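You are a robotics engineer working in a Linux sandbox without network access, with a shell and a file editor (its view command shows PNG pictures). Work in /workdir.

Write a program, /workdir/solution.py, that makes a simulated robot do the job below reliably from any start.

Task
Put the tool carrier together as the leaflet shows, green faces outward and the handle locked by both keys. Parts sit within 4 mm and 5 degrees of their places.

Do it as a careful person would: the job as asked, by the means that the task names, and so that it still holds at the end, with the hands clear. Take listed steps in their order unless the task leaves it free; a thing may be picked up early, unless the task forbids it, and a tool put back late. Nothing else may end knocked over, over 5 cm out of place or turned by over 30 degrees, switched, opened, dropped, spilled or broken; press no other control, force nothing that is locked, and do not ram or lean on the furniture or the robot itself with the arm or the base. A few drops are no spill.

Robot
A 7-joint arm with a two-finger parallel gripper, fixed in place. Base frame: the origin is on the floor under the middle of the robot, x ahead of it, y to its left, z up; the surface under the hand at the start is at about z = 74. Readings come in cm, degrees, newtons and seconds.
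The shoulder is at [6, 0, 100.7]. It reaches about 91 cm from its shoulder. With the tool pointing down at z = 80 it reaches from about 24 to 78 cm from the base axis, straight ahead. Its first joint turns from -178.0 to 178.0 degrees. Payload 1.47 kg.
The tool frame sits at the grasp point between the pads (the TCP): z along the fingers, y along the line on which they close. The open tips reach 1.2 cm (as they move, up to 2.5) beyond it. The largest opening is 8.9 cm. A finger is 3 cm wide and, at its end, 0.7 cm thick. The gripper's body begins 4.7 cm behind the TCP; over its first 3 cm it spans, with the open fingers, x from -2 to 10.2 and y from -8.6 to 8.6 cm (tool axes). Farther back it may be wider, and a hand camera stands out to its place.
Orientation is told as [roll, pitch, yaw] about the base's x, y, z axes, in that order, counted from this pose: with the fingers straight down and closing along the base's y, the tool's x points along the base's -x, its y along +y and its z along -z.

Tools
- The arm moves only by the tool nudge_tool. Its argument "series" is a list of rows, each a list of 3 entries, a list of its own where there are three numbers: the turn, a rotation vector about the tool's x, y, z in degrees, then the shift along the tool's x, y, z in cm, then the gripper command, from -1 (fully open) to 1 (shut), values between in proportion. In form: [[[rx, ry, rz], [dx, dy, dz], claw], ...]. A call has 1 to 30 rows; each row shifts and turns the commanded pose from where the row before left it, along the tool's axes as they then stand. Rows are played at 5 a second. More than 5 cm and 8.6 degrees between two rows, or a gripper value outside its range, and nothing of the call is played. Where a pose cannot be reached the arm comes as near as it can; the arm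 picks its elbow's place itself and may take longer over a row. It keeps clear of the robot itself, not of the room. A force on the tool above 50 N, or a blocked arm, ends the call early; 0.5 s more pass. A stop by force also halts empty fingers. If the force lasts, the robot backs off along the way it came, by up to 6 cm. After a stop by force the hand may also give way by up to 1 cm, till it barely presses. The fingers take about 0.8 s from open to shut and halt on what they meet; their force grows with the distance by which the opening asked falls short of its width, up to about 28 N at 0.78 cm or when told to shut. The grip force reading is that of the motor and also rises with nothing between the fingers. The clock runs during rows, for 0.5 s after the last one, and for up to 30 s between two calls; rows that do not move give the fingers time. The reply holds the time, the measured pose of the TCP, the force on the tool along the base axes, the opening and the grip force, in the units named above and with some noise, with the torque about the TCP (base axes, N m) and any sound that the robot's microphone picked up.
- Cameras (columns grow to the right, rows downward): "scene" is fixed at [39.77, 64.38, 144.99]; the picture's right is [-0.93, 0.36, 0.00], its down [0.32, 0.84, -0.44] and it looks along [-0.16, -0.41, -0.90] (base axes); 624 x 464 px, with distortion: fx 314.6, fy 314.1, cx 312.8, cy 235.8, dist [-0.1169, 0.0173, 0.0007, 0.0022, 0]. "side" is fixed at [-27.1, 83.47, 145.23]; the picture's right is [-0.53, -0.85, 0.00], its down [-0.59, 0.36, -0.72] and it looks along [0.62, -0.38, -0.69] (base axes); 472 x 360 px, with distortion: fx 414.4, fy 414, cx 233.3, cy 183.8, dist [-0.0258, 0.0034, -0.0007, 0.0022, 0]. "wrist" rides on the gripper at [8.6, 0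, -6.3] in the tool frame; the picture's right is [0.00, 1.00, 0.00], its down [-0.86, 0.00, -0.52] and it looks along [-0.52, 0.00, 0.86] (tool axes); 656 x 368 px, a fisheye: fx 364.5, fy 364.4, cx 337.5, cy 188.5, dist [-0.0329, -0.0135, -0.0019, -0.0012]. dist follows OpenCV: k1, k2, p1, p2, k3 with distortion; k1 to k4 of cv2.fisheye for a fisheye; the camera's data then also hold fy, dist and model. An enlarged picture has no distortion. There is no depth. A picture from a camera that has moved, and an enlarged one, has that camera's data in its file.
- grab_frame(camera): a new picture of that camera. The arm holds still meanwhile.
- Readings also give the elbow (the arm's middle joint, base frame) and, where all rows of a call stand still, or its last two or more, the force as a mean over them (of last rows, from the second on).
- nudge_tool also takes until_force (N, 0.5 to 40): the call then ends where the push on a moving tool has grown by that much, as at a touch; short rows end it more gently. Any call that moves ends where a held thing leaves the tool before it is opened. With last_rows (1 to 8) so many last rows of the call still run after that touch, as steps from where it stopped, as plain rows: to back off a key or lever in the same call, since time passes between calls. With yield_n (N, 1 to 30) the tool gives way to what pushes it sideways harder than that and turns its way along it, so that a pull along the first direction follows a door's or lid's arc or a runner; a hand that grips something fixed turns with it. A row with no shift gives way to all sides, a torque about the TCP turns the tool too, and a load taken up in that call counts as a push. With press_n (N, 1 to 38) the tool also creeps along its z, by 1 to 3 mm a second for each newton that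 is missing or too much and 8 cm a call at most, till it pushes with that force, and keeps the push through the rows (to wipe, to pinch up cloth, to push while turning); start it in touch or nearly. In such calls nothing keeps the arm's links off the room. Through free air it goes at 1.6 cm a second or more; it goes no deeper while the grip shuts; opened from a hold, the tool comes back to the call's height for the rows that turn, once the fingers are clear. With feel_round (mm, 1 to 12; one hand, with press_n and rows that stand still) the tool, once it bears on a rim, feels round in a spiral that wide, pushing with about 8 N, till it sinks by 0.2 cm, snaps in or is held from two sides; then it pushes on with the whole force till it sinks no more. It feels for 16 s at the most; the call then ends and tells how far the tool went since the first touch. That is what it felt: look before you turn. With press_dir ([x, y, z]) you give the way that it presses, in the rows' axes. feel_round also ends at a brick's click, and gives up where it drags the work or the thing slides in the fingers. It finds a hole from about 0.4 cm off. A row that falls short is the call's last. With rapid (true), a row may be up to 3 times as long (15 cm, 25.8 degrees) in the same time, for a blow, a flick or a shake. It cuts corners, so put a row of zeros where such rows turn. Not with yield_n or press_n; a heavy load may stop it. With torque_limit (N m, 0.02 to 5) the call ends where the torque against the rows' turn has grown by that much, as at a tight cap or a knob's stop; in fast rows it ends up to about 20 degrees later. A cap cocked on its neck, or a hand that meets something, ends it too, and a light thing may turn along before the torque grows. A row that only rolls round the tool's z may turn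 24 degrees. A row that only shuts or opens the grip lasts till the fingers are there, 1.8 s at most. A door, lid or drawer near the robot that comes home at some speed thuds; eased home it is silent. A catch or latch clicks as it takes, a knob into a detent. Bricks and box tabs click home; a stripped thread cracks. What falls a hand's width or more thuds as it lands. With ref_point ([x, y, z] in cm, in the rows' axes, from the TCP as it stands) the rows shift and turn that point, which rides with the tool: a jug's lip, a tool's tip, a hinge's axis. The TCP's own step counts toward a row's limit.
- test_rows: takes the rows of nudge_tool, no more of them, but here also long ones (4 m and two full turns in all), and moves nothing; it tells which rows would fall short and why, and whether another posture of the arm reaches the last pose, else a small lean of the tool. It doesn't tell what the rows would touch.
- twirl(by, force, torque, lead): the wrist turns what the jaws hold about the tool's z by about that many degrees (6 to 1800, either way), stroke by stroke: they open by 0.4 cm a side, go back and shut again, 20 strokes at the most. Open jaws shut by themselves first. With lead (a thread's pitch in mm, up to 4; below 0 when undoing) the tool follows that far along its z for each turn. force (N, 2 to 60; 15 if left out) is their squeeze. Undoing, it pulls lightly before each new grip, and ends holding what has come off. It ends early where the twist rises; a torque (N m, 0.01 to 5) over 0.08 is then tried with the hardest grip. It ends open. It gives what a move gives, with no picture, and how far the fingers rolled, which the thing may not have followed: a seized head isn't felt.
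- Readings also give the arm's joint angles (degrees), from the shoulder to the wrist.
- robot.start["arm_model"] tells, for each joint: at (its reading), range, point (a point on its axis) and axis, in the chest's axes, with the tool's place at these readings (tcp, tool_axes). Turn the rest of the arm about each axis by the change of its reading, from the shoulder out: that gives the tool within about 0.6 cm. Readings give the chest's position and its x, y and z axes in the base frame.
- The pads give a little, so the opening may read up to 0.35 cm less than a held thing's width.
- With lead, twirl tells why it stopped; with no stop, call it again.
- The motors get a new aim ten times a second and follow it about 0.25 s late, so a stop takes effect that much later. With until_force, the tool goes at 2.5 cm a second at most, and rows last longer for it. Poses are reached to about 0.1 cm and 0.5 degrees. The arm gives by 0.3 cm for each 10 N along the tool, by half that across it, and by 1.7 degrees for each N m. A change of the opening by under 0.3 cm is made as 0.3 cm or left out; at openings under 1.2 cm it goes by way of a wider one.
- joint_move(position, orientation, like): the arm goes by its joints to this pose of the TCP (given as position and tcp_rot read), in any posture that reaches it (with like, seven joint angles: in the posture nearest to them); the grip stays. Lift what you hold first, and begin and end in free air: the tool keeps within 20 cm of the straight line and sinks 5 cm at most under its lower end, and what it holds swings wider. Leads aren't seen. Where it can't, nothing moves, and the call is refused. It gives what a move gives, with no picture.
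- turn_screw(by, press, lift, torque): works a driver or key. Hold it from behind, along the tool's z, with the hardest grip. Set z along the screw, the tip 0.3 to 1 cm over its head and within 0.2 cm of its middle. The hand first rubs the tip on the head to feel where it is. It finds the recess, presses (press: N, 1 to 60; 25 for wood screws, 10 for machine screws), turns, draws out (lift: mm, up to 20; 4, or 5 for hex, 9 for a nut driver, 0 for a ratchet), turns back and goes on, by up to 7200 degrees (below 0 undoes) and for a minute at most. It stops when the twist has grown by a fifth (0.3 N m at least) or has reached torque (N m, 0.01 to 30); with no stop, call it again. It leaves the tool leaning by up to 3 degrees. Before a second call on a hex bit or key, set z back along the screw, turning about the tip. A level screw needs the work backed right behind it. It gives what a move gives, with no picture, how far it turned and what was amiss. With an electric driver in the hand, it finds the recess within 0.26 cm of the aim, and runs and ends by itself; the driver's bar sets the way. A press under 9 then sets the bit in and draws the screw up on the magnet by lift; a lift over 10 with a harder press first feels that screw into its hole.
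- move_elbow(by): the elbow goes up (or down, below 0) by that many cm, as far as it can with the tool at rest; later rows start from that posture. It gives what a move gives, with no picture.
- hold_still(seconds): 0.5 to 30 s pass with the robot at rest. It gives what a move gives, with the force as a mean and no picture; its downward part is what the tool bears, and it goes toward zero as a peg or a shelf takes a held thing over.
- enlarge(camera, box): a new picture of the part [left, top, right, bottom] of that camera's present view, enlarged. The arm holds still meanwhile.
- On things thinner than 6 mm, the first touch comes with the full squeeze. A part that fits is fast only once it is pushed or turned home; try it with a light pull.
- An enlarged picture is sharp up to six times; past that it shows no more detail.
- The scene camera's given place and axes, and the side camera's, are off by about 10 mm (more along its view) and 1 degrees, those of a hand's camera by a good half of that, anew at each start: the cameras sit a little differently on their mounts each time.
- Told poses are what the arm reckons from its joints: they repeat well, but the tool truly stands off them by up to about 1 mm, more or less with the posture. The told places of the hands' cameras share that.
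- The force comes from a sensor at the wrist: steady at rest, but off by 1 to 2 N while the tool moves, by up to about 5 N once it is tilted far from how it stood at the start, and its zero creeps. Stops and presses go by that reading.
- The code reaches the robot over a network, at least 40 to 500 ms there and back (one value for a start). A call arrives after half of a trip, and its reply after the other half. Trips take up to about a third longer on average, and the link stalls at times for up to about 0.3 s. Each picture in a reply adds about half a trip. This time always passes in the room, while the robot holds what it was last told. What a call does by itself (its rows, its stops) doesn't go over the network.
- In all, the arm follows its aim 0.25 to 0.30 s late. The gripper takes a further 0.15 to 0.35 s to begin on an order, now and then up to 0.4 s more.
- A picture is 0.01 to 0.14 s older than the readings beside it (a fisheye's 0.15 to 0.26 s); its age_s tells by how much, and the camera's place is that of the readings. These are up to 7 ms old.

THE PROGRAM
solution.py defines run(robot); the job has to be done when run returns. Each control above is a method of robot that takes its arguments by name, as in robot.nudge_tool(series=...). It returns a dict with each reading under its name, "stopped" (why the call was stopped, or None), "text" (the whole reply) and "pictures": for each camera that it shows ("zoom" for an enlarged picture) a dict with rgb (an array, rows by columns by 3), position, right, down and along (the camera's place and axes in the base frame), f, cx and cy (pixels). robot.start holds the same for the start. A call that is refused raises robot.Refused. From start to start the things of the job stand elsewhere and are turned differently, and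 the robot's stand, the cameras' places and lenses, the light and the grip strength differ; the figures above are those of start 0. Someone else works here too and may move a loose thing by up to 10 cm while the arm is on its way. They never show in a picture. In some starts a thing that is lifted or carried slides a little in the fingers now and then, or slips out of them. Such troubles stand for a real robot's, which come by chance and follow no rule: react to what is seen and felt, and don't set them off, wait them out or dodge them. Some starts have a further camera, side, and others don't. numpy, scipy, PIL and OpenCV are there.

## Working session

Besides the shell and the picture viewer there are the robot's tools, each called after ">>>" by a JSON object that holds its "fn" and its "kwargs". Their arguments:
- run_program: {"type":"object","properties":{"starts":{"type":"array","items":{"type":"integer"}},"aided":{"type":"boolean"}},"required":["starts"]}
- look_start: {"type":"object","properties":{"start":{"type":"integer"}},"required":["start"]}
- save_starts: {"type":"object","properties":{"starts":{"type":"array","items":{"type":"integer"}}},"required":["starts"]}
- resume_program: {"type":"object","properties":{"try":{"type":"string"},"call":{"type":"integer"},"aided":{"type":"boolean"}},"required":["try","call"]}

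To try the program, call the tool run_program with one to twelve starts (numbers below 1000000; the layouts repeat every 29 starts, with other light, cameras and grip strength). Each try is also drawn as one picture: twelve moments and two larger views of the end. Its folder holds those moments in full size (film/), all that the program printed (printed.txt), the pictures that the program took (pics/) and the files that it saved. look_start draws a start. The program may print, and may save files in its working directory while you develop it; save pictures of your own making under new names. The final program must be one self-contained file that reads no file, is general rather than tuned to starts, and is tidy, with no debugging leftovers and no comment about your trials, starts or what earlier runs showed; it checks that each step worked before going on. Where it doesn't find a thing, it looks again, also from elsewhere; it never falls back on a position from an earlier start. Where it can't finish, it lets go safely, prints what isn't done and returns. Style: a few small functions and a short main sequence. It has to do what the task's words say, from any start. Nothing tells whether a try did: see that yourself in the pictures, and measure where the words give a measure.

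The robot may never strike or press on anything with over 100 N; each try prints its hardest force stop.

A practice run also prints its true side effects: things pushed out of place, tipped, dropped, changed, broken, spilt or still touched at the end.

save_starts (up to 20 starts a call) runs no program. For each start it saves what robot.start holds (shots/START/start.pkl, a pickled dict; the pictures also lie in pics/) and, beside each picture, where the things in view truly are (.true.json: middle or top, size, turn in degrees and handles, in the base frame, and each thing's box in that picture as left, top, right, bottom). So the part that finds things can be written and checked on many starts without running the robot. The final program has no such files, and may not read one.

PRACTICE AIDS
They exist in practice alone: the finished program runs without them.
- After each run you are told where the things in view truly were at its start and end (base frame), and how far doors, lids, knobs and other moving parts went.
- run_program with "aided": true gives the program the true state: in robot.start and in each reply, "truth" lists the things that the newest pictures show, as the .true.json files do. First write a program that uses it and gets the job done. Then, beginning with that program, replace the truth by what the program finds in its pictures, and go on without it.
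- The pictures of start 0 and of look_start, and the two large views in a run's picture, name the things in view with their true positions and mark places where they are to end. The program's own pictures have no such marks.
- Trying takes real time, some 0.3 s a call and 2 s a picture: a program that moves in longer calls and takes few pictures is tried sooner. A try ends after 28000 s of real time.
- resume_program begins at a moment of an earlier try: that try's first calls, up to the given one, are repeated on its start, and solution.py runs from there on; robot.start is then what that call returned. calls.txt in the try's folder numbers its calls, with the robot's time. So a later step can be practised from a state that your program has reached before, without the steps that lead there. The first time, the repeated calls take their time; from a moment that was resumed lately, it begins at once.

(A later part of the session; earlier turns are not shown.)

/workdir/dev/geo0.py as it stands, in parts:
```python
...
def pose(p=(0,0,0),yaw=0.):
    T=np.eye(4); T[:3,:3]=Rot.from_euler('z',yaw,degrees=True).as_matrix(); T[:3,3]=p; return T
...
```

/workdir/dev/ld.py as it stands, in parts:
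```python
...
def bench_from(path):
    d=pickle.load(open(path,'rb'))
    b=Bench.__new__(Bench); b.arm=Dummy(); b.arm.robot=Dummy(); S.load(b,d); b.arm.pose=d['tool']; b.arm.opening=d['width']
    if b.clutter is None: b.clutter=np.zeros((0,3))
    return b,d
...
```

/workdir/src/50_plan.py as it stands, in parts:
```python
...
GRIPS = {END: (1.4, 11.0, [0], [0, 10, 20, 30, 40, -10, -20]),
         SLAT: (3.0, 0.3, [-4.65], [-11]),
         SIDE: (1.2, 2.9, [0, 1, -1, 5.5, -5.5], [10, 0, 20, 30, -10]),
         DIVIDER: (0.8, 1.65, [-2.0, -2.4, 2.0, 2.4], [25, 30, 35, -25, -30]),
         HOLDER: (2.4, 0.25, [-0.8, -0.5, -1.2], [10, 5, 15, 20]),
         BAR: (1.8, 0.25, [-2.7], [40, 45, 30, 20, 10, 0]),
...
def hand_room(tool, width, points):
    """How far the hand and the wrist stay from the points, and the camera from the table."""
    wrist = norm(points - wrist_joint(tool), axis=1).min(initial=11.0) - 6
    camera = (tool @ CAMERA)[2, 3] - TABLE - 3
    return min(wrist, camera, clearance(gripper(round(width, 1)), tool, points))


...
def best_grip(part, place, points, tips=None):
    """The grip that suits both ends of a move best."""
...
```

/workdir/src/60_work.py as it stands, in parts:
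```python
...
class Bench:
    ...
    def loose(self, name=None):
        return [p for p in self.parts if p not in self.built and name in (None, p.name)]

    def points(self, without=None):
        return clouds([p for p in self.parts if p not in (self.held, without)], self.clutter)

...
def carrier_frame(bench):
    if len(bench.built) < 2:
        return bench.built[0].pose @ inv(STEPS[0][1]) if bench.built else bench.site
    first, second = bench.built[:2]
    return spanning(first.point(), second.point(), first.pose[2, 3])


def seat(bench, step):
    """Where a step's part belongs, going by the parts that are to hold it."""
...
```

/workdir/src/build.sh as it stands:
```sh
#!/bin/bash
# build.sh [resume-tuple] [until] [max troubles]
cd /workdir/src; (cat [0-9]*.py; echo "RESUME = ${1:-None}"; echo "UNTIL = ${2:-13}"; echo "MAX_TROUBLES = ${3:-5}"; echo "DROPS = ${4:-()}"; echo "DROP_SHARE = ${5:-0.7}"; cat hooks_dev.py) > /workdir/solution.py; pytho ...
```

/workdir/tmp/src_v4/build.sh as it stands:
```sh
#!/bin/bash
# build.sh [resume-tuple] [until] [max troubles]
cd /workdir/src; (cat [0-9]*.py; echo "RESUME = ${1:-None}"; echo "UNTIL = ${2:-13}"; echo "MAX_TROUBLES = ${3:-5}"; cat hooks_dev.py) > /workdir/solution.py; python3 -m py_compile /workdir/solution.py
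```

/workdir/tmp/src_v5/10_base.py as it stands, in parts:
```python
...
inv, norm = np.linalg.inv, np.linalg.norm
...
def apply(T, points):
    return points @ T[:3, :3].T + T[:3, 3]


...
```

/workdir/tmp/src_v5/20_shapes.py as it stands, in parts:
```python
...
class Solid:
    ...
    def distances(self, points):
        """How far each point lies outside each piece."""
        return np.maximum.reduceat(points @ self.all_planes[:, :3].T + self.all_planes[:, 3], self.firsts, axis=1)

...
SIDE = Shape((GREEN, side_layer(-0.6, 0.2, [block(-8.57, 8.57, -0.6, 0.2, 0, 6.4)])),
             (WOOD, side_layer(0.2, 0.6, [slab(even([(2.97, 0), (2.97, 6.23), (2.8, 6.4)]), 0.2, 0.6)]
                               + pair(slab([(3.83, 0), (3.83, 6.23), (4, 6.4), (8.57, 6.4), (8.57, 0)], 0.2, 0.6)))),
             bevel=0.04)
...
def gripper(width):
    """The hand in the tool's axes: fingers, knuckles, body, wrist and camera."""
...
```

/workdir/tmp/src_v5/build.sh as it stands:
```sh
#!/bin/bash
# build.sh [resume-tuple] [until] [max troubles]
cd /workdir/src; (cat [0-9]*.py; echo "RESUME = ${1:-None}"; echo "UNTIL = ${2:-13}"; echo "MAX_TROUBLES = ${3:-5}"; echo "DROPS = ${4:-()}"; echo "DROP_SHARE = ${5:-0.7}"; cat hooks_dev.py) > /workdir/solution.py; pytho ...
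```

```bash
cd /workdir; sed -n 1,330p src/60_work.py
```

```text
# ---------------------------------------------------------------- handling

TOUR = ([(bearing, 69, 0, 31) for bearing in range(90, -60, -20)] + [(b, 46, -90, 14) for b in (-35, 0, 35, 70)]
        + [(b, 50, 90, 14) for b in (75, 45, 15, -15)])
PADS = np.array([0, 0, 1.5])
AS_TAKEN = np.array([0.08, 0.05, 0.03, 0.1, 0.25, 0.1])
IN_SLOT = np.array([0.1, 0.1, 0.03, 1.0, 0.3, 0.5])
PLAY = {END: [0.3, 0.3, 0.01, 0.2, 0.02, 2], SLAT: [0.2, 0.2, 0.01, 0.05, 0.02, 1], SIDE: [0.2, 0.2, 0.02, 0.4, 0.05, 1],
        DIVIDER: [0.1, 0.1, 0.02, 0.4, 0.1, 1], HOLDER: [0.1, 0.2, 0.02, 0.2, 0.1, 1], BAR: [0.3, 0.1, 0.05, 0.4, 0.1, 0.5],
        KEY: [0.1, 0.1, 0.05, 1, 1, 2]}
AS_ONE = np.array([0.3, 0.3, 0.02, 0.03, 0.03, 0.6])


class Bench:
    """The arm, and what is known of the things on the table."""

    def __init__(self, robot):
        self.arm = Arm(robot)
        self.mount = np.eye(4)
        self.parts, self.built = [], []
        self.clutter, self.bare, self.site = np.zeros((0, 3)), None, shift(z=TABLE)
        self.held = self.grip = self.as_taken = self.in_hand = self.taken_from = None

    def loose(self, name=None):
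        return [p for p in self.parts if p not in self.built and name in (None, p.name)]

    def points(self, without=None):
        return clouds([p for p in self.parts if p not in (self.held, without)], self.clutter)

    def moved(self, stopped=None):
        """Lets the held part follow the hand; a slip or a stop is a trouble."""
        part = self.held
        if part and self.arm.opening < 0.8 * self.grip.thickness - 0.45:
            self.held = None
            self.parts.remove(part)
            raise Trouble(f"the {part.name} slipped out of the fingers")
        if part:
            part.pose = self.arm.pose @ self.in_hand
        if stopped:
            raise Trouble(stopped)

    def travel(self, goal, width=None):
        legs = route(self.arm.pose, goal, self.arm.opening, self.points(), self.held)
        poses = [pose for leg in legs for pose in leg + [leg[-1]] * 2]
        self.moved(self.arm.play(poses, width, rest=0))
        if gap(self.arm.pose, goal)[0] > 2:
            raise Trouble("the arm did not get there")

    def view(self, width=380):
        view = View(self.arm.picture(width), self.arm.opening, self.mount)
        keep_view(self, view)  # dev
        return view

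    def view_of(self, spot, roll, pitch, height):
        self.travel(within_reach(aimed(spot, roll, pitch, height)))
        self.arm.raise_elbow()
        return self.view(460)


def take_stock(bench, attempt):
    """Tours the table with the wrist camera and finds the kit; each attempt has other viewpoints."""
    bench.moved(bench.arm.go(within_reach(shift(z=113 - bench.arm.pose[2, 3]) @ bench.arm.pose)))
    views = tuple(bench.view_of(around(bearing - 7 * attempt % 11, radius, TABLE)[:3, 3], roll, pitch, 47)
                  for bearing, radius, roll, pitch in TOUR)
    keep_tour(bench, views)  # dev
    mount, spots = mount_from_spots(views)
    for view in views:
        view.set_mount(mount)
    if len(bench.built) < 3 and not all(confirmed(part, views, bench.parts) for part in bench.built):
        bench.built = []
    bench.parts = find_kit(views, [p for p in bench.parts if p in bench.built or p.shape is STAND
                                   or confirmed(p, views, bench.parts)], attempt > 0)
    bench.mount = mount_from_edges(views, bench.parts, mount)
    bench.clutter, bench.bare = surroundings(views, bench.parts, spots)
    note("mount", untwist(bench.mount), len(bench.parts))
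    if bench.built:
        inspect(bench)
    elif attempt == 0 and len(bench.parts) < sum(KIT.values()):
        raise Trouble("not all parts were found")


def check_there(bench, part, views):
    note("  there", part.name, likeness(part, views, bench.parts))
    snapshot(bench, "sight")
    if likeness(part, views, bench.parts) < 0.45:
        raise Trouble(f"the {part.name} is not where it was")


def sight(bench, part):
    """Measures a part from where the hand is."""
    views = [bench.view()]
    before = part.pose  # dev
    if part.in_stand():
        stand = [p for p in bench.loose() if p.shape is STAND or p.in_stand()]
        settle([(stand, part.pose, AS_ONE), ([part], part.pose, IN_SLOT)], views, bench.parts)
    else:
        settle([([part], shift(*part.middle()), ON_TABLE)], views, bench.parts)
    note("  sight", part.name, untwist(inv(before) @ part.pose))
    check_there(bench, part, views)


def grasp(bench, part, grip):
    """Closes the fingers, which turn and centre the part between them."""
    arm = bench.arm
    arm.jaws(0)
    note("  grip", arm.opening, grip.thickness, arm.force)
    if abs(arm.opening - grip.thickness + 0.1) > 0.28 + 0.07 * grip.thickness:
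        arm.jaws(grip.opening)
        raise Trouble(f"the {part.name} is not in the fingers")
    off = untwist(inv(arm.pose) @ part.pose @ grip.pose) * [1, 0, 1, 0, 1, 0]
    bench.held, bench.grip, bench.taken_from = part, grip, part.pose
    bench.in_hand = bench.as_taken = twist(off) @ inv(grip.pose)


def backed_off(tool, part, distance):
    """The tool pose this far from a part: straight up from an upright one, else along the fingers."""
    return shift(z=distance) @ tool if upright(part.pose) else tool @ shift(z=-distance)


def take(bench, part, grip):
    """Comes down on a part, looking at it twice on the way, and grips it."""
    arm, tool = bench.arm, leaned(part.pose @ grip.pose, grip.lean)
    depth = 3.5
    if upright(part.pose):
        depth = part.cloud()[:, 2].max() - (tool @ shift(z=tip_depth(grip.opening)))[2, 3] + 1.55 * abs(tool[2, 0])
    bench.travel(within_reach(backed_off(tool, part, depth + 5)), grip.opening)
    sight(bench, part)
    tool = leaned(part.pose @ grip.pose, grip.lean)
    bench.moved(arm.go(backed_off(tool, part, depth + 0.5), 1.5))
    check_there(bench, part, [bench.view()])
    if arm.go(tool, 0.5, until_force=6) and gap(arm.pose, tool)[0] > 0.3:
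        raise Trouble(f"the fingers did not get round the {part.name}")
    grasp(bench, part, grip)


def pick(bench, part, place, tips=None):
    """Lifts a part so that it can go to this place; gives the turn of the place that suits the grip."""
    grip = best_grip(part, place, bench.points(part), tips)
    note("pick", part.name, grip.cost, grip.pose[:3, 3], upward(part.pose), upward(place), grip.opening, grip.lean, polar(part.pose @ grip.pose), polar(place @ grip.flip @ grip.pose))
    take(bench, part, grip)
    bench.moved(bench.arm.go(within_reach(shift(z=2.5) @ bench.arm.pose), 0.7))
    return grip.flip


def measure(bench, margin=15):
    """Measures how the held part sits in the fingers, and where the carrier stands as seen from here.

    A slat or the bar shows too few edges to follow a slide in the fingers; these level out as they land.
    """
    part, views = bench.held, [bench.view()]
    part.pose = bench.arm.pose @ bench.as_taken
    before, ref = bench.as_taken, bench.built[0].pose if bench.built else np.eye(4)  # dev
    pads = shift(*apply(bench.arm.pose, PADS)) @ turn(z=heading(bench.arm.pose[:, 1]) - 90)
    slack = AS_TAKEN * [1, 1, 1, 1, 1 if upright(bench.taken_from) else 8, 1]
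    if part.shape in (SLAT, BAR):
        settle([([part], pads, slack)], views, bench.parts)
    else:
        slide = 1.5 if part.shape in LOPSIDED else 0.6
        refit([part], pads, slack, [0.5 * (part.shape is not KEY), 0, slide, 0, 8, 0], views, bench.parts, 0.2 - slide, margin)
    if bench.built:
        refit(bench.built, carrier_frame(bench), AS_ONE, [3.0 if part.shape is BAR else 0.8, 0.8, 0, 0, 0, 2.5], views, bench.parts)
    bench.in_hand = inv(bench.arm.pose) @ part.pose
    note("  measure", likeness(part, views, bench.parts), untwist(inv(pads) @ part.pose @ inv(bench.arm.pose @ before) @ pads), "carrier", untwist(inv(bench.site) @ bench.built[0].pose @ inv(ref) @ bench.site) if bench.built else "")
    snapshot(bench, "measure")


def bring(bench, pose, step=3.5, **guard):
    """Moves the held part to a pose."""
    bench.moved(bench.arm.go(pose @ inv(bench.in_hand), step, **guard))


def wriggle(bench, pose, sway):
    """Sways the held part from side to side while easing it down."""
    moves = [pose[:3, :3] @ [sway * np.sin(6 * np.pi * t), sway * np.sin(4 * np.pi * t), -0.35 * t]
             for t in np.arange(1, 25) / 24]
    bench.arm.play([shift(*move) @ bench.arm.pose for move in moves], until_force=9)
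    bench.moved()
    note("  wriggle", untwist(inv(pose) @ bench.held.pose), bench.arm.force)


def lower(bench, pose, step=0.15, sways=(0.12, 0.22)):
    """Lowers the held part to a pose, wriggling it where it catches; gives the height by which it falls short."""
    for sway in (*sways, None):
        bench.arm.go(pose @ inv(bench.in_hand), step, until_force=3)
        bench.moved()
        short = bench.held.pose[2, 3] - pose[2, 3]
        note("  lower", untwist(inv(pose) @ bench.held.pose), bench.arm.force)
        if short < 0.3 or sway is None:
            return short
        wriggle(bench, pose, sway)


def let_go(bench, rise):
    arm, part = bench.arm, bench.held
    if upward(part.pose)[0]:
        # A part that stands on end topples at the least jerk.
        for width in arm.opening + np.array([-0.17, 0.17, 0.55]):
            arm.jaws(width)
    arm.jaws(bench.grip.thickness + (0.6 if upright(bench.taken_from) else 1.2))
    bench.held = None
    bench.moved(arm.go(backed_off(arm.pose, part, 2), 0.7, rest=0))
    bench.moved(arm.go(within_reach(backed_off(arm.pose, part, rise)), 1.5))


def set_down(bench, place):
    """Puts the held part down on the table, or in the stand."""
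    slot = 1.5 * bench.held.at(place).in_stand()
    bench.travel(shift(z=4.5) @ place @ inv(bench.in_hand))
    measure(bench)
    bring(bench, shift(z=1.5 + slot) @ place, 0.5, until_force=8)
    bring(bench, shift(z=0.8 + slot) @ place)
    if lower(bench, shift(z=-0.1) @ place, sways=(0.12, 0.22) if slot else ()) > 1.2:
        raise Trouble(f"the {bench.held.name} did not come down")
    bench.held.pose = place
    let_go(bench, 3)


def withdraw(bench):
    """Draws the held part out of the carrier, or the empty hand away. A bar that is half in is left balanced."""
    arm, part = bench.arm, bench.held
    if part and part.shape is BAR and upright(bench.taken_from) and abs(part.pose[2, 3] - seat(bench, len(bench.built))[2, 3]) < 1:
        back = np.sign(bench.grip.pose[0, 3]) * part.pose[:3, 0]
        short = (part.middle() - carrier_frame(bench)[:3, 3]) @ back
        half_in = abs(bench.grip.pose[0, 3]) > BALANCE
        if short < SLIDE + 1:
            bench.moved(arm.go(shift(*((BALANCE if half_in else SLIDE + 1) - short) * back) @ arm.pose, 0.5))
        if half_in:
            let_go(bench, 1)
    bench.moved(arm.go(within_reach(shift(z=4.5) @ arm.pose), 0.5))


def parking(bench, part):
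    return choose_parking(part, carrier_frame(bench), bench.parts, bench.clutter, bench.bare)


def free_hand(bench):
    """Puts a held part back where it came from, or else down where it is, and takes the hand away."""
    with suppress(Trouble):
        withdraw(bench)
        if bench.held and bench.held.shape is DIVIDER and bench.held.at(bench.taken_from).in_stand():
            set_down(bench, parking(bench, bench.held))
        elif bench.held:
            set_down(bench, bench.taken_from)
    with suppress(Trouble):
        if bench.held:
            bench.arm.go(shift(z=TABLE - bench.held.cloud()[:, 2].min() - 1) @ bench.arm.pose, 0.4, until_force=3)
            let_go(bench, 5)


def survey(bench, angles=((-35, 10), (35, 28))):
    """Measures each part of the carrier from these rolls and pitches of the hand; gives the views."""
    spot = carrier_frame(bench)[:3, 3] + [0, 0, 5]
    views = [bench.view_of(spot, roll, pitch, 31) for roll, pitch in angles]
    before = [p.pose for p in bench.built]  # dev
    refit(bench.built, carrier_frame(bench), AS_ONE, [2.4, 1.6, 0, 0, 0, 6], views, bench.parts)
    settle([([p], p.pose, PLAY[p.shape]) for p in bench.built], views, bench.parts)
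    note_inspect(bench, views, before)  # dev
    snapshot(bench, "inspect")
    return views


def sits_right(bench, views):
    """Whether the views show the latest part down in its seat."""
    part = bench.built[-1]
    if part.shape is not END:
        refit([part], shift(*part.middle()) @ turn(z=heading(part.pose[:, 0])), np.array(PLAY[part.shape]),
              [0, 0.8, 0.8, 0, 4, 0], views, bench.parts, drift=0.6)
    return likeness(part, views, bench.parts) > 0.4 and seated(bench, len(bench.built) - 1)


def inspect(bench):
    """Checks the latest part; if that seems amiss, it looks again from elsewhere."""
    latest, expected = bench.built[-1], inv(bench.built[0].pose) @ bench.built[-1].pose
    views = survey(bench)
    if not sits_right(bench, views):
        latest.pose = bench.built[0].pose @ expected
        if not sits_right(bench, views + survey(bench, ((-75, 20), (0, 15), (75, 20)))):
            bench.built.pop()
            raise Trouble(f"the {latest.name} does not sit in its place")


# ---------------------------------------------------------------- the steps

def spanning(a, b, height):
    """The level frame midway between two points whose x axis runs from the first to the second."""
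    return shift(*(a + b)[:2] / 2, height) @ turn(z=heading(b - a))


def carrier_frame(bench):
    if len(bench.built) < 2:
        return bench.built[0].pose @ inv(STEPS[0][1]) if bench.built else bench.site
    first, second = bench.built[:2]
    return spanning(first.point(), second.point(), first.pose[2, 3])


def seat(bench, step):
    """Where a step's part belongs, going by the parts that are to hold it."""
    (name, place), built = STEPS[step], bench.built
    x, y, z = place[:3, 3]
    height = carrier_frame(bench)[2, 3] + z if built else TABLE
    if name == "side":
        return spanning(built[0].point(-y, 0, 3.2), built[1].point(y, 0, 3.2), height) @ (SAME if y < 0 else REVERSED)
    if name == "divider":
        return spanning(built[5].point(x, 0, 6.4), built[6].point(-x, 0, 6.4), height)
    if name == "bit holder":
        return spanning(built[7].point(z=3.5), built[8].point(z=3.5), height)
    if name == "handle bar":
        return spanning(built[0].point(z=12.8), built[1].point(z=12.8), height)
    if name == "key":
        bar, end = built[10], built[int(x > 0)]
        slot = bar.point(x * np.sign(bar.pose[:3, 0] @ carrier_frame(bench)[:3, 0]), 0, 2.2)
        return shift(*(slot + end.point(0, -1.16, 13.9))[:2] / 2, height) @ turn(z=heading(bar.pose[:, 0]) + 90)
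    return carrier_frame(bench) @ place


def seated(bench, step):
    """Whether a step's part is down in its seat; ends and slats may still need a shift sideways."""
    part = bench.built[step]
    off = untwist(inv(seat(bench, step)) @ part.pose)[:3]
    tilt = np.degrees(np.arccos(min(1, part.pose[2, 2])))
    return abs(off[2]) < 0.3 and norm(off[:2]) < (1.0 if part.shape in (END, SLAT) else 0.35) and tilt < 4.5


def easiest(bench, step, tips=None):
    return min(bench.loose(STEPS[step][0]), key=lambda p: best_grip(p, seat(bench, step), bench.points(p), tips).cost)


def park(bench, part):
    place = parking(bench, part)
    set_down(bench, place @ pick(bench, part, place))
```

```bash
cd /workdir; sed -n 330,600p src/60_work.py
```

```text
    set_down(bench, place @ pick(bench, part, place))


def clear_site(bench):
    """Moves aside the parts that lie where the carrier is to stand."""
    for part in in_the_way(carrier_frame(bench), bench.loose()):
        park(bench, part)


def stand_fallen_up(bench):
    """Turns fallen parts upright again. A key cannot stand; it is turned on its way to the bar."""
    for part in bench.loose():
        for _ in range(4):
            if not upright(part.pose) and part.shape is not KEY:
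                park(bench, part)


def stand_end(bench, step):
    """Stands an end at the site, the second one a little wide to let the slats in."""
    part = bench.loose("end")[0]
    if step == 0:
        part, bench.site = choose_site(bench.parts, bench.clutter, bench.bare)
    clear_site(bench)
    place = seat(bench, step) @ shift(y=-ROOM * step)
    pick(bench, part, place)
    set_down(bench, place)
    bench.built.append(part)


def push_slat(bench, side):
    """Pushes an outer slat in, with the shut fingers, where it leaves a side no room."""
    arm = bench.arm
    for limit in (4.6, 4.7):
        frame = carrier_frame(bench)
        edge = np.max(side * apply(inv(frame), clouds(bench.built[2:5]))[:, 1])
        note("push_slat", edge)
        if edge < limit:
            return
        inward = shift(*-1.47 * side * frame[:3, 1])
        options = [frame @ shift(0, 6.6 * side, 2.1 + tip_depth(0)) @ flip @ DOWN @ shift(x)
                   for flip in (SAME, REVERSED) for x in (0, -1, -2, -3)]
        tool = min(options, key=lambda T: strain(T, 0, bench.points(), 1.0) + strain(inward @ T, 0, clouds(bench.built[:2]), 1.0))
        bench.travel(shift(z=8) @ tool, 0)
        bench.moved(arm.go(tool, 0.5, until_force=5))
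        arm.go(inward @ tool, 0.15, until_force=5)
        bench.moved(arm.play(line(arm.pose, tool, 0.7) + line(tool, shift(z=8) @ tool)))
        survey(bench)


def true_end(bench, room, tolerance):
    """Shifts the second end until it stands square with the first and at the right distance."""
    arm, (first, second) = bench.arm, bench.built[:2]
    for _ in range(4):
        place = first.pose @ inv(STEPS[0][1]) @ STEPS[1][1] @ shift(y=-room)
        off = untwist(inv(place) @ second.pose)
        note("true_end", off)
        if abs(off[0]) < 1.5 * tolerance and abs(off[1]) + 0.08 * abs(off[5]) < tolerance:
            return
        grip = best_grip(second, place, bench.points(second))
        bench.travel(shift(z=5) @ second.pose @ grip.pose, grip.opening)
        bench.moved(arm.go(shift(z=1) @ second.pose @ grip.pose, 1.5))
        bench.moved(arm.go(second.pose @ grip.pose, 0.5))
        grasp(bench, second, grip)
        bench.held = None
        arm.go(shift(z=0.15) @ place @ inv(bench.in_hand), 0.1)
        arm.go(shift(z=-0.05) @ place @ inv(bench.in_hand), 0.15, until_force=3)
        bench.held, second.pose = second, place
        let_go(bench, 3)
        for slat in bench.built[2:]:
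            slat.pose = shift(*-(inv(carrier_frame(bench)) @ slat.pose)[0, 3] * carrier_frame(bench)[:3, 0]) @ slat.pose
        survey(bench)
    raise Trouble("the ends do not stand square")


# Per part, above its seat: the heights of two looks, the last just clear of its guides, and the height where they have it.
STAGES = {SLAT: (16.0, 2.2, 1.3), SIDE: (9.0, 3.5, 2.1), DIVIDER: (6.0, 4.15, 3.0), HOLDER: (3.0, 1.4, 0.5), KEY: (6.5, 3.4, 2.6)}
# A side enters with its foot swung out, so that it passes the slats and then pushes them in.
FOOT_OUT = shift(z=3.6) @ turn(x=-3) @ shift(z=-3.6)


def insert(bench, step, flip, aside, above, margin):
    """Brings the held part down towards its seat, looking twice on the way; tells whether its guides have it."""
    high, low, guided = STAGES[bench.held.shape]
    past_end = shift(*0.3 * (bench.held.shape is KEY) * unit(STEPS[step][1][0, 3] * carrier_frame(bench)[:3, 0]))
    bench.travel(shift(z=high) @ aside @ seat(bench, step) @ flip @ inv(bench.in_hand))
    measure(bench, margin)
    place = past_end @ aside @ seat(bench, step) @ flip
    bring(bench, shift(z=high - 0.5) @ place)
    if lower(bench, shift(z=low + 0.8) @ place, 0.5, sways=()) > 0.8:
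        return False
    measure(bench, margin)
    place = aside @ seat(bench, step) @ flip
    entering = place @ FOOT_OUT if bench.held.shape is SIDE else place
    bring(bench, shift(z=low + 0.4) @ entering)
    bring(bench, shift(z=low) @ entering)
    sways = () if bench.held.shape is SLAT else (0.12, 0.22, 0.35)
    if bench.held.shape is SIDE and lower(bench, shift(z=guided) @ entering, 0.15, sways) > 0.3:
        return False
    return lower(bench, shift(z=above or -0.06) @ place, 0.15 if low > 2 else 0.08, sways) < guided


def press_home(bench, part):
    """Presses on the top of a part that was let go above its seat."""
    arm, grip = bench.arm, best_grip(part, part.pose, bench.points(part))
    tool = shift(z=part.shape.size[2] - GRIPS[part.shape][1] - 0.1) @ part.pose @ grip.pose
    bench.travel(shift(z=4.5) @ tool, 0)
    arm.go(tool, 0.3, until_force=8)
    bench.moved(arm.go(shift(z=4.5) @ tool, 1.0))


def drop_in(bench, step):
    """Lowers a slat, side, divider, bit holder or key into its seat; an outer slat comes down wide and is moved in."""
    name, place = STEPS[step]
    outward = np.sign(place[1, 3]) * (name == "slat") * carrier_frame(bench)[:3, 1]
    tips, above = (0.75, 0.8) if outward.any() else (None, 0.0)
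    part = easiest(bench, step, tips)
    if not upright(part.pose) and best_grip(part, seat(bench, step), bench.points(part)).cost > 10:
        park(bench, part)
    flip = pick(bench, part, shift(z=above) @ seat(bench, step), tips)
    for margin in (15, 2):
        if insert(bench, step, flip, shift(*0.45 * outward), above, margin):
            break
        withdraw(bench)
    else:
        raise Trouble(f"the {name} did not go in")
    if outward.any():
        bring(bench, shift(z=bench.held.pose[2, 3] - seat(bench, step)[2, 3]) @ seat(bench, step) @ flip, 0.1)
    short = part.pose[2, 3] - seat(bench, step)[2, 3]
    part.pose = seat(bench, step) @ flip
    bench.built.append(part)
    let_go(bench, 3)
    if short > 0.25 and name != "slat":
        press_home(bench, part)


# Offsets of the bar's tip, sideways and upwards, that are tried in turn where it catches.
TIP_OFFSETS = ((0, 0), (0, 0.15), (0, -0.15), (0, 0.3), (0, -0.3))
# How far the bar is from its place when it enters the first hole, and the second.
MOUTHS = 22.0, 3.4


def slide_bar(bench, back, length, aside, gently):
    """Shifts the held bar aside and slides it on by this length; tells whether something holds it back."""
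    arm, before = bench.arm, bench.arm.force
    aim = shift(*aside - back * (aside @ back + 0.12 * np.sign(length))) @ arm.aim
    goal = shift(*-back * (length + (aim - arm.pose)[:3, 3] @ back)) @ aim
    stopped = arm.play([aim] + line(aim, goal, 0.1 if gently else 0.3), rest=3, until_force=2.2 if gently else 5)
    bench.moved()
    note("  slide", length, aside, "force", (arm.force - before) @ back, arm.force - before, bench.arm.reply["torque"], bool(stopped))
    return bool(stopped) or (arm.force - before) @ back > 1.2


def wobble_bar(bench, back, length):
    """Eases the held bar on by this length while its tip wanders round in the mouth of a hole."""
    pivot = shift(*bench.held.middle() + 6 * back) @ turn(z=heading(back))
    moves = [twist([-length * t, 0, 0, 0, 0.9 * np.sin(6 * np.pi * t), 0.9 * np.sin(8 * np.pi * t)]) for t in np.arange(1, 28) / 27]
    stopped = bench.arm.play([pivot @ move @ inv(pivot) @ bench.arm.pose for move in moves], rest=3, until_force=7)
    bench.moved()
    note("  wobble", length, bench.arm.force, bool(stopped))


def line_up(bench, home, short, offset, push):
    """Points the held bar along its way, about the first hole once it is in that; gives the shift that is left over."""
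    bar, tail, (y, z) = bench.held, np.sign(bench.grip.pose[0, 3]), offset
    if short > MOUTHS[0] - 0.45:
        spot = np.array([-12 * tail, 0, 1.1])
        goal = apply(home, spot + [tail * short, y, z])
    else:
        spot = np.array([tail * (BALANCE - short), 0, 1.1])
        goal = bar.point(*spot) + np.clip(0.04 * push, -0.2, 0.2)
        home = home @ turn(0, 6 * z * tail, -6 * y * tail)
    if short > MOUTHS[1] and max(norm(goal - bar.point(*spot)) / 0.15, gap(home, bar.pose)[1] / 0.45) > 1:
        bring(bench, shift(*goal - apply(home, spot)) @ home, 0.4, rest=3)
    return np.clip(goal - bar.point(*spot), -0.15, 0.15)


def feed_bar(bench, mouth, stops):
    """Slides the held bar from stop to stop; where it catches at the mouth of a hole, it is drawn back and tried aside."""
    arm, bar, tail = bench.arm, bench.held, np.sign(bench.grip.pose[0, 3])
    caught, catches, free = False, 0, arm.force
    for _ in range(24):
        measure(bench)
        home = seat(bench, len(bench.built))
        home = home @ (SAME if home[:3, 0] @ bar.pose[:3, 0] > 0 else REVERSED)
        back, short = tail * home[:3, 0], tail * (inv(home) @ bar.pose)[0, 3]
        if abs(short - stops[-1]) < 0.12:
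            bar.pose = home @ shift(tail * short, 0, -0.04)
            return
        if caught and -0.45 < short - mouth < 1.25:
            catches += 1
            if catches == 2 * len(TIP_OFFSETS):
                break
            if catches % 2:
                wobble_bar(bench, back, short - mouth + 1)
                continue
            slide_bar(bench, back, short - mouth - 1.3, np.zeros(3), False)
            short = mouth + 1.3
        stop = next((stop for stop in stops if stop < short - 0.3), stops[-1])
        note("  bar", short, stop, caught, catches, arm.force - free)
        aside = line_up(bench, home, short, TIP_OFFSETS[catches // 2], arm.force - free)
        free = arm.force if short > MOUTHS[0] else free
        caught = slide_bar(bench, back, tail * (inv(home) @ bar.pose)[0, 3] - stop, aside, short > mouth > stop)
    raise Trouble("the handle bar catches in a hole")


def thread_bar(bench, step):
    """Feeds the bar into the first end until it balances there, then takes it by its tail and feeds it home."""
    bar = easiest(bench, step)
    if bar.pose[2, 3] < seat(bench, step)[2, 3] - 1:
        flip = pick(bench, bar, seat(bench, step))
        bench.travel(seat(bench, step) @ flip @ shift(np.sign(bench.grip.pose[0, 3]) * SLIDE) @ inv(bench.in_hand))
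        feed_bar(bench, MOUTHS[0], (21.3, 15.0, BALANCE))
        bench.grip = bench.grip._replace(pose=by_tail(bench.grip.pose), opening=3.8, lean=0)
        let_go(bench, 2)
    take(bench, bar, bench.grip)
    feed_bar(bench, MOUTHS[1], (4.7, 2.7, 1.3, 0.0))
    bench.built.append(bar)
    let_go(bench, 3)


def do_step(bench, step):
    """Does one step of the leaflet and checks it."""
    name = STEPS[step][0]
    if len(bench.loose(name)) < 1 + (step == 0):
        raise Trouble(f"the {name} was not found")
    stand_fallen_up(bench)
    if step == 2:
        true_end(bench, ROOM, 0.2)
    if step == 5:
        true_end(bench, 0.0, 0.13)
    if name == "side":
        push_slat(bench, np.sign(STEPS[step][1][1, 3]))
    if 1 < step < 7:
        clear_site(bench)
    {"end": stand_end, "handle bar": thread_bar}.get(name, drop_in)(bench, step)
    inspect(bench)


PATIENCE = 12


def assemble(bench):
    """Goes through the leaflet; after a trouble it frees the hand, takes stock anew and carries on."""
    for attempt in range(PATIENCE):
        try:
            take_stock(bench, attempt)
            while len(bench.built) < len(STEPS):
                save(bench)  # dev
                do_step(bench, len(bench.built))
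            return
        except Trouble as trouble:
            print(f"Step {len(bench.built) + 1}: {trouble}.")
            troubled(bench, trouble)  # dev
            free_hand(bench)


def run(robot):
    bench = Bench(robot)
    assemble(bench)
    missing = [name for name, _ in STEPS[len(bench.built):]]
    print("Not done: " + ", ".join(missing) if missing else "The tool carrier is together and its handle is locked.")
```

```bash
cd /workdir; cat dev/t_plan.py; cat dev/ld.py; cat dev/ed.py; cat dev/lg.sh; cat dev/snap.py; cat dev/exp.sh; ls runs | tail -20
```

```text
from ld import *
import glob
for f in sorted(glob.glob('../runs/039*/state5.pkl')+glob.glob('../runs/02[789]*/state5.pkl')):
    b,d=bench_from(f); out=[]
    for low in (3.6,2.9):
        GRIPS[SIDE]=(1.2,low)+GRIPS[SIDE][2:]
        out.append([round(min(best_grip(p,seat(b,s),b.points(p)).cost for p in b.loose('side')),2) for s in (5,6)])
    print(f[8:19],np.array(out).ravel())
import sys,pickle; sys.path.insert(0,'/workdir')
from solution import *
import solution as S
class Dummy: pass
def bench_from(path):
    d=pickle.load(open(path,'rb'))
    b=Bench.__new__(Bench); b.arm=Dummy(); b.arm.robot=Dummy(); S.load(b,d); b.arm.pose=d['tool']; b.arm.opening=d['width']
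    if b.clutter is None: b.clutter=np.zeros((0,3))
    return b,d
def unpack(p,mount):
    T=p['told']; rgb=cv2.imdecode(p['jpg'],1)
    return View(dict(rgb=rgb,f=p['f'],cx=p['c'][0],cy=p['c'][1],position=T[:3,3],right=T[:3,0],down=T[:3,1],along=T[:3,2]),p['opening'],mount)
np.set_printoptions(precision=2,suppress=True,linewidth=150)
def edit(p, *pairs):
    p='/workdir/src/'+p; s=open(p).read()
    for a,b in pairs:
        assert s.count(a)>=1, (p,a)
        s=s.replace(a,b)
    open(p,'w').write(s)
def between(p,a,b,new):
    p='/workdir/src/'+p; s=open(p).read(); i=s.index(a); j=s.index(b,i) if b else len(s); open(p,'w').write(s[:i]+new+s[j:])
#!/bin/bash
# lg.sh run from to [extra exclude]
sed -n "/$2/,/$3/p" /workdir/runs/$1/log.txt | grep -v "   go\|STOP.*changed by\|   also\|refit end\|confirm\|detect\|elbow${4:+\\|$4}" | sed 's/  */ /g; s/\[ /[/g; s/-0\. /0 /g; s/ 0\. / 0 /g;s/\([^0-9]\)0\./\1./g' | cut -c1-150
from common import *
def unpack(d,mount):
    T=d['told']
    return View(dict(rgb=cv2.imdecode(d['jpg'],1),f=d['f'],cx=d['c'][0],cy=d['c'][1],right=T[:3,0],down=T[:3,1],along=T[:3,2],position=T[:3,3]),d['opening'],mount)
def mkparts(d): return [Part(n,SHAPES[k],T) for n,k,T in d['parts']]
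def load_snap(run,k):
    d=pickle.load(open(f'/workdir/runs/{run}/snap{k:03d}.pkl','rb'))
    return d,unpack(d,d['mount']),mkparts(d)
if __name__=='__main__':
    ims=[]
    for k in map(int,sys.argv[2:]):
        d,v,parts=load_snap(sys.argv[1],abs(k)); v=v if k>0 else unpack(d['other'],d['mount']); im=draw(v,parts); cv2.putText(im,str(k),(5,25),0,1,(0,0,255),2); ims.append(im)
    mont(ims,min(3,len(ims)),'../tmp/m.png')
def back(v,pose,px,axis,val):
    T=inv(pose)@v.pose; r=T[:3,:3]@np.r_[(np.array(px)-v.centre)/v.focus,1]; o=T[:3,3]
    return o+r*(val-o[axis])/r[axis]
def profile(v,pose,y,z,xs):
    """colour steps along the part's x at given y,z"""
    P=apply(pose,np.c_[xs,np.full(len(xs),y),np.full(len(xs),z)])
    c=sum(sample(v.smooth,v.pixels(P+d*pose[:3,1])) for d in (-.1,0,.1))/3
    g=norm(np.gradient(c,axis=0),axis=1); k=np.where((g==ndimage.maximum_filter1d(g,7))&(g>0.25*np.percentile(g,98)))[0]
    return [(round(float(xs[i]),2),round(float(g[i]),2)) for i in k]
#!/bin/bash
# exp.sh file : solution = sources + dev hooks + experiment(bench)
cd /workdir/src; (cat [0-9]*.py; echo "RESUME = None; UNTIL = 99; MAX_TROUBLES = 9; DROPS = (); DROP_SHARE = 0.7"; cat hooks_dev.py; cat <<'X'

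def true_of(bench, part):
    t = min((t for t in bench.arm.robot.truth if part.name.split()[-1] in t['name']), key=lambda t: norm(part.middle() - t['centre']))
    return np.array(t['centre']), t['tilt'], t['yaw'], t['foot_top_z']
def begin(bench, path):
    load(bench, pickle.load(open('/workdir/runs/' + path, 'rb'))); bench.arm.robot.calls = 0
    if bench.site is None: bench.site = shift(z=TABLE)
def assemble(bench): experiment(bench)
X
cat $1) > /workdir/solution.py; python3 -m py_compile /workdir/solution.py
029_start10
029_start11
029_start12
029_start14
029_start8
030_start10
031_start12
032_start1
033_start1
034_start14
035_start14
036_start14
037_start14
038_start14
039_start15
039_start16
039_start17
039_start19
039_start20
039_start21
```

```bash
cd /workdir/dev; cat > t_plan2.py <<'E'
from ld import *
import glob
for f in sorted(glob.glob('../runs/039*/state5.pkl'))[:4]:
    b,d=bench_from(f)
    for low in (3.6,3.3,3.1,2.9):
        GRIPS[SIDE]=(1.2,low)+GRIPS[SIDE][2:]
        p=b.loose('side')[0]; place=seat(b,5)
        g=best_grip(p,place,b.points(p)); tool=place@g.flip@g.pose
        G=gripper(1.7); pts=b.points(p)
        D=G.distances(apply(inv(tool),pts)); i,k=np.unravel_index(D.argmin(),D.shape)
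        print(f[8:19],low,round(g.cost,2),'room',round(D.min(),2),'piece',k,'pt',apply(inv(carrier_frame(b)),pts[i]),'grip',g.pose[:3,3],'take',round(hand_room(p.pose@g.pose,g.opening,pts),2))
E
python3 t_plan2.py
```

```text
039_start15 3.6 0.0 room 0.93 piece 0 pt [ 2.29 -4.43  2.6 ] grip [0.44 0.   6.36] take 2.21
039_start15 3.3 0.03 room 0.71 piece 0 pt [ 0.33 -3.56  2.6 ] grip [-0.56  0.    6.06] take 1.98
039_start15 3.1 0.28 room 0.52 piece 0 pt [ 0.33 -3.56  2.6 ] grip [-0.56  0.    5.86] take 2.0
039_start15 2.9 0.56 room 0.32 piece 0 pt [ 0.33 -3.56  2.6 ] grip [-0.56  0.    5.66] take 2.0
039_start16 3.6 0.0 room 0.93 piece 0 pt [ 1.8  -4.54  2.6 ] grip [0.44 0.   6.36] take 2.48
039_start16 3.3 0.02 room 0.71 piece 0 pt [ 0.38 -3.47  2.6 ] grip [-0.56  0.    6.06] take 2.48
039_start16 3.1 0.26 room 0.62 piece 0 pt [-4.52 -3.47  2.6 ] grip [-4.64  0.    6.  ] take 2.61
039_start16 2.9 0.53 room 0.44 piece 0 pt [-4.52 -3.47  2.6 ] grip [-4.64  0.    5.8 ] take 2.42
039_start17 3.6 0.15 room 0.9 piece 0 pt [-3.48 -4.32  2.6 ] grip [-5.06  0.    6.36] take 1.94
039_start17 3.3 0.25 room 0.7 piece 0 pt [ 1.23 -4.45  2.6 ] grip [-1.    0.    5.83] take 1.89
039_start17 3.1 0.51 room 0.5 piece 0 pt [-3.54 -4.52  2.6 ] grip [-5.06  0.    5.86] take 2.04
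039_start17 2.9 0.74 room 0.38 piece 0 pt [-4.46 -4.33  2.6 ] grip [-5.06  0.    5.66] take 1.92
039_start19 3.6 0.0 room 0.99 piece 4 pt [-1.45 -4.28  2.6 ] grip [-0.44  0.    6.36] take 2.21
039_start19 3.3 0.0 room 0.7 piece 4 pt [-1.45 -4.28  2.6 ] grip [-0.44  0.    6.06] take 2.19
039_start19 3.1 0.29 room 0.5 piece 4 pt [-1.45 -4.28  2.6 ] grip [-0.44  0.    5.86] take 2.08
039_start19 2.9 0.57 room 0.3 piece 4 pt [-1.45 -4.28  2.6 ] grip [-0.44  0.    5.66] take 2.08
```

```bash
cd /workdir; sed -i 's/SIDE: (1.2, 2.9, \[0, 1, -1, 5.5, -5.5\], \[10, 0, 20, 30, -10\])/SIDE: (1.2, 3.15, [0, 1, -1, 5.5, -5.5], [0, 10, 20, 30, -10])/' src/50_plan.py; grep -n "SIDE: (1.2" src/50_plan.py; src/build.sh
```

```text
16:         SIDE: (1.2, 3.15, [0, 1, -1, 5.5, -5.5], [0, 10, 20, 30, -10]),
```

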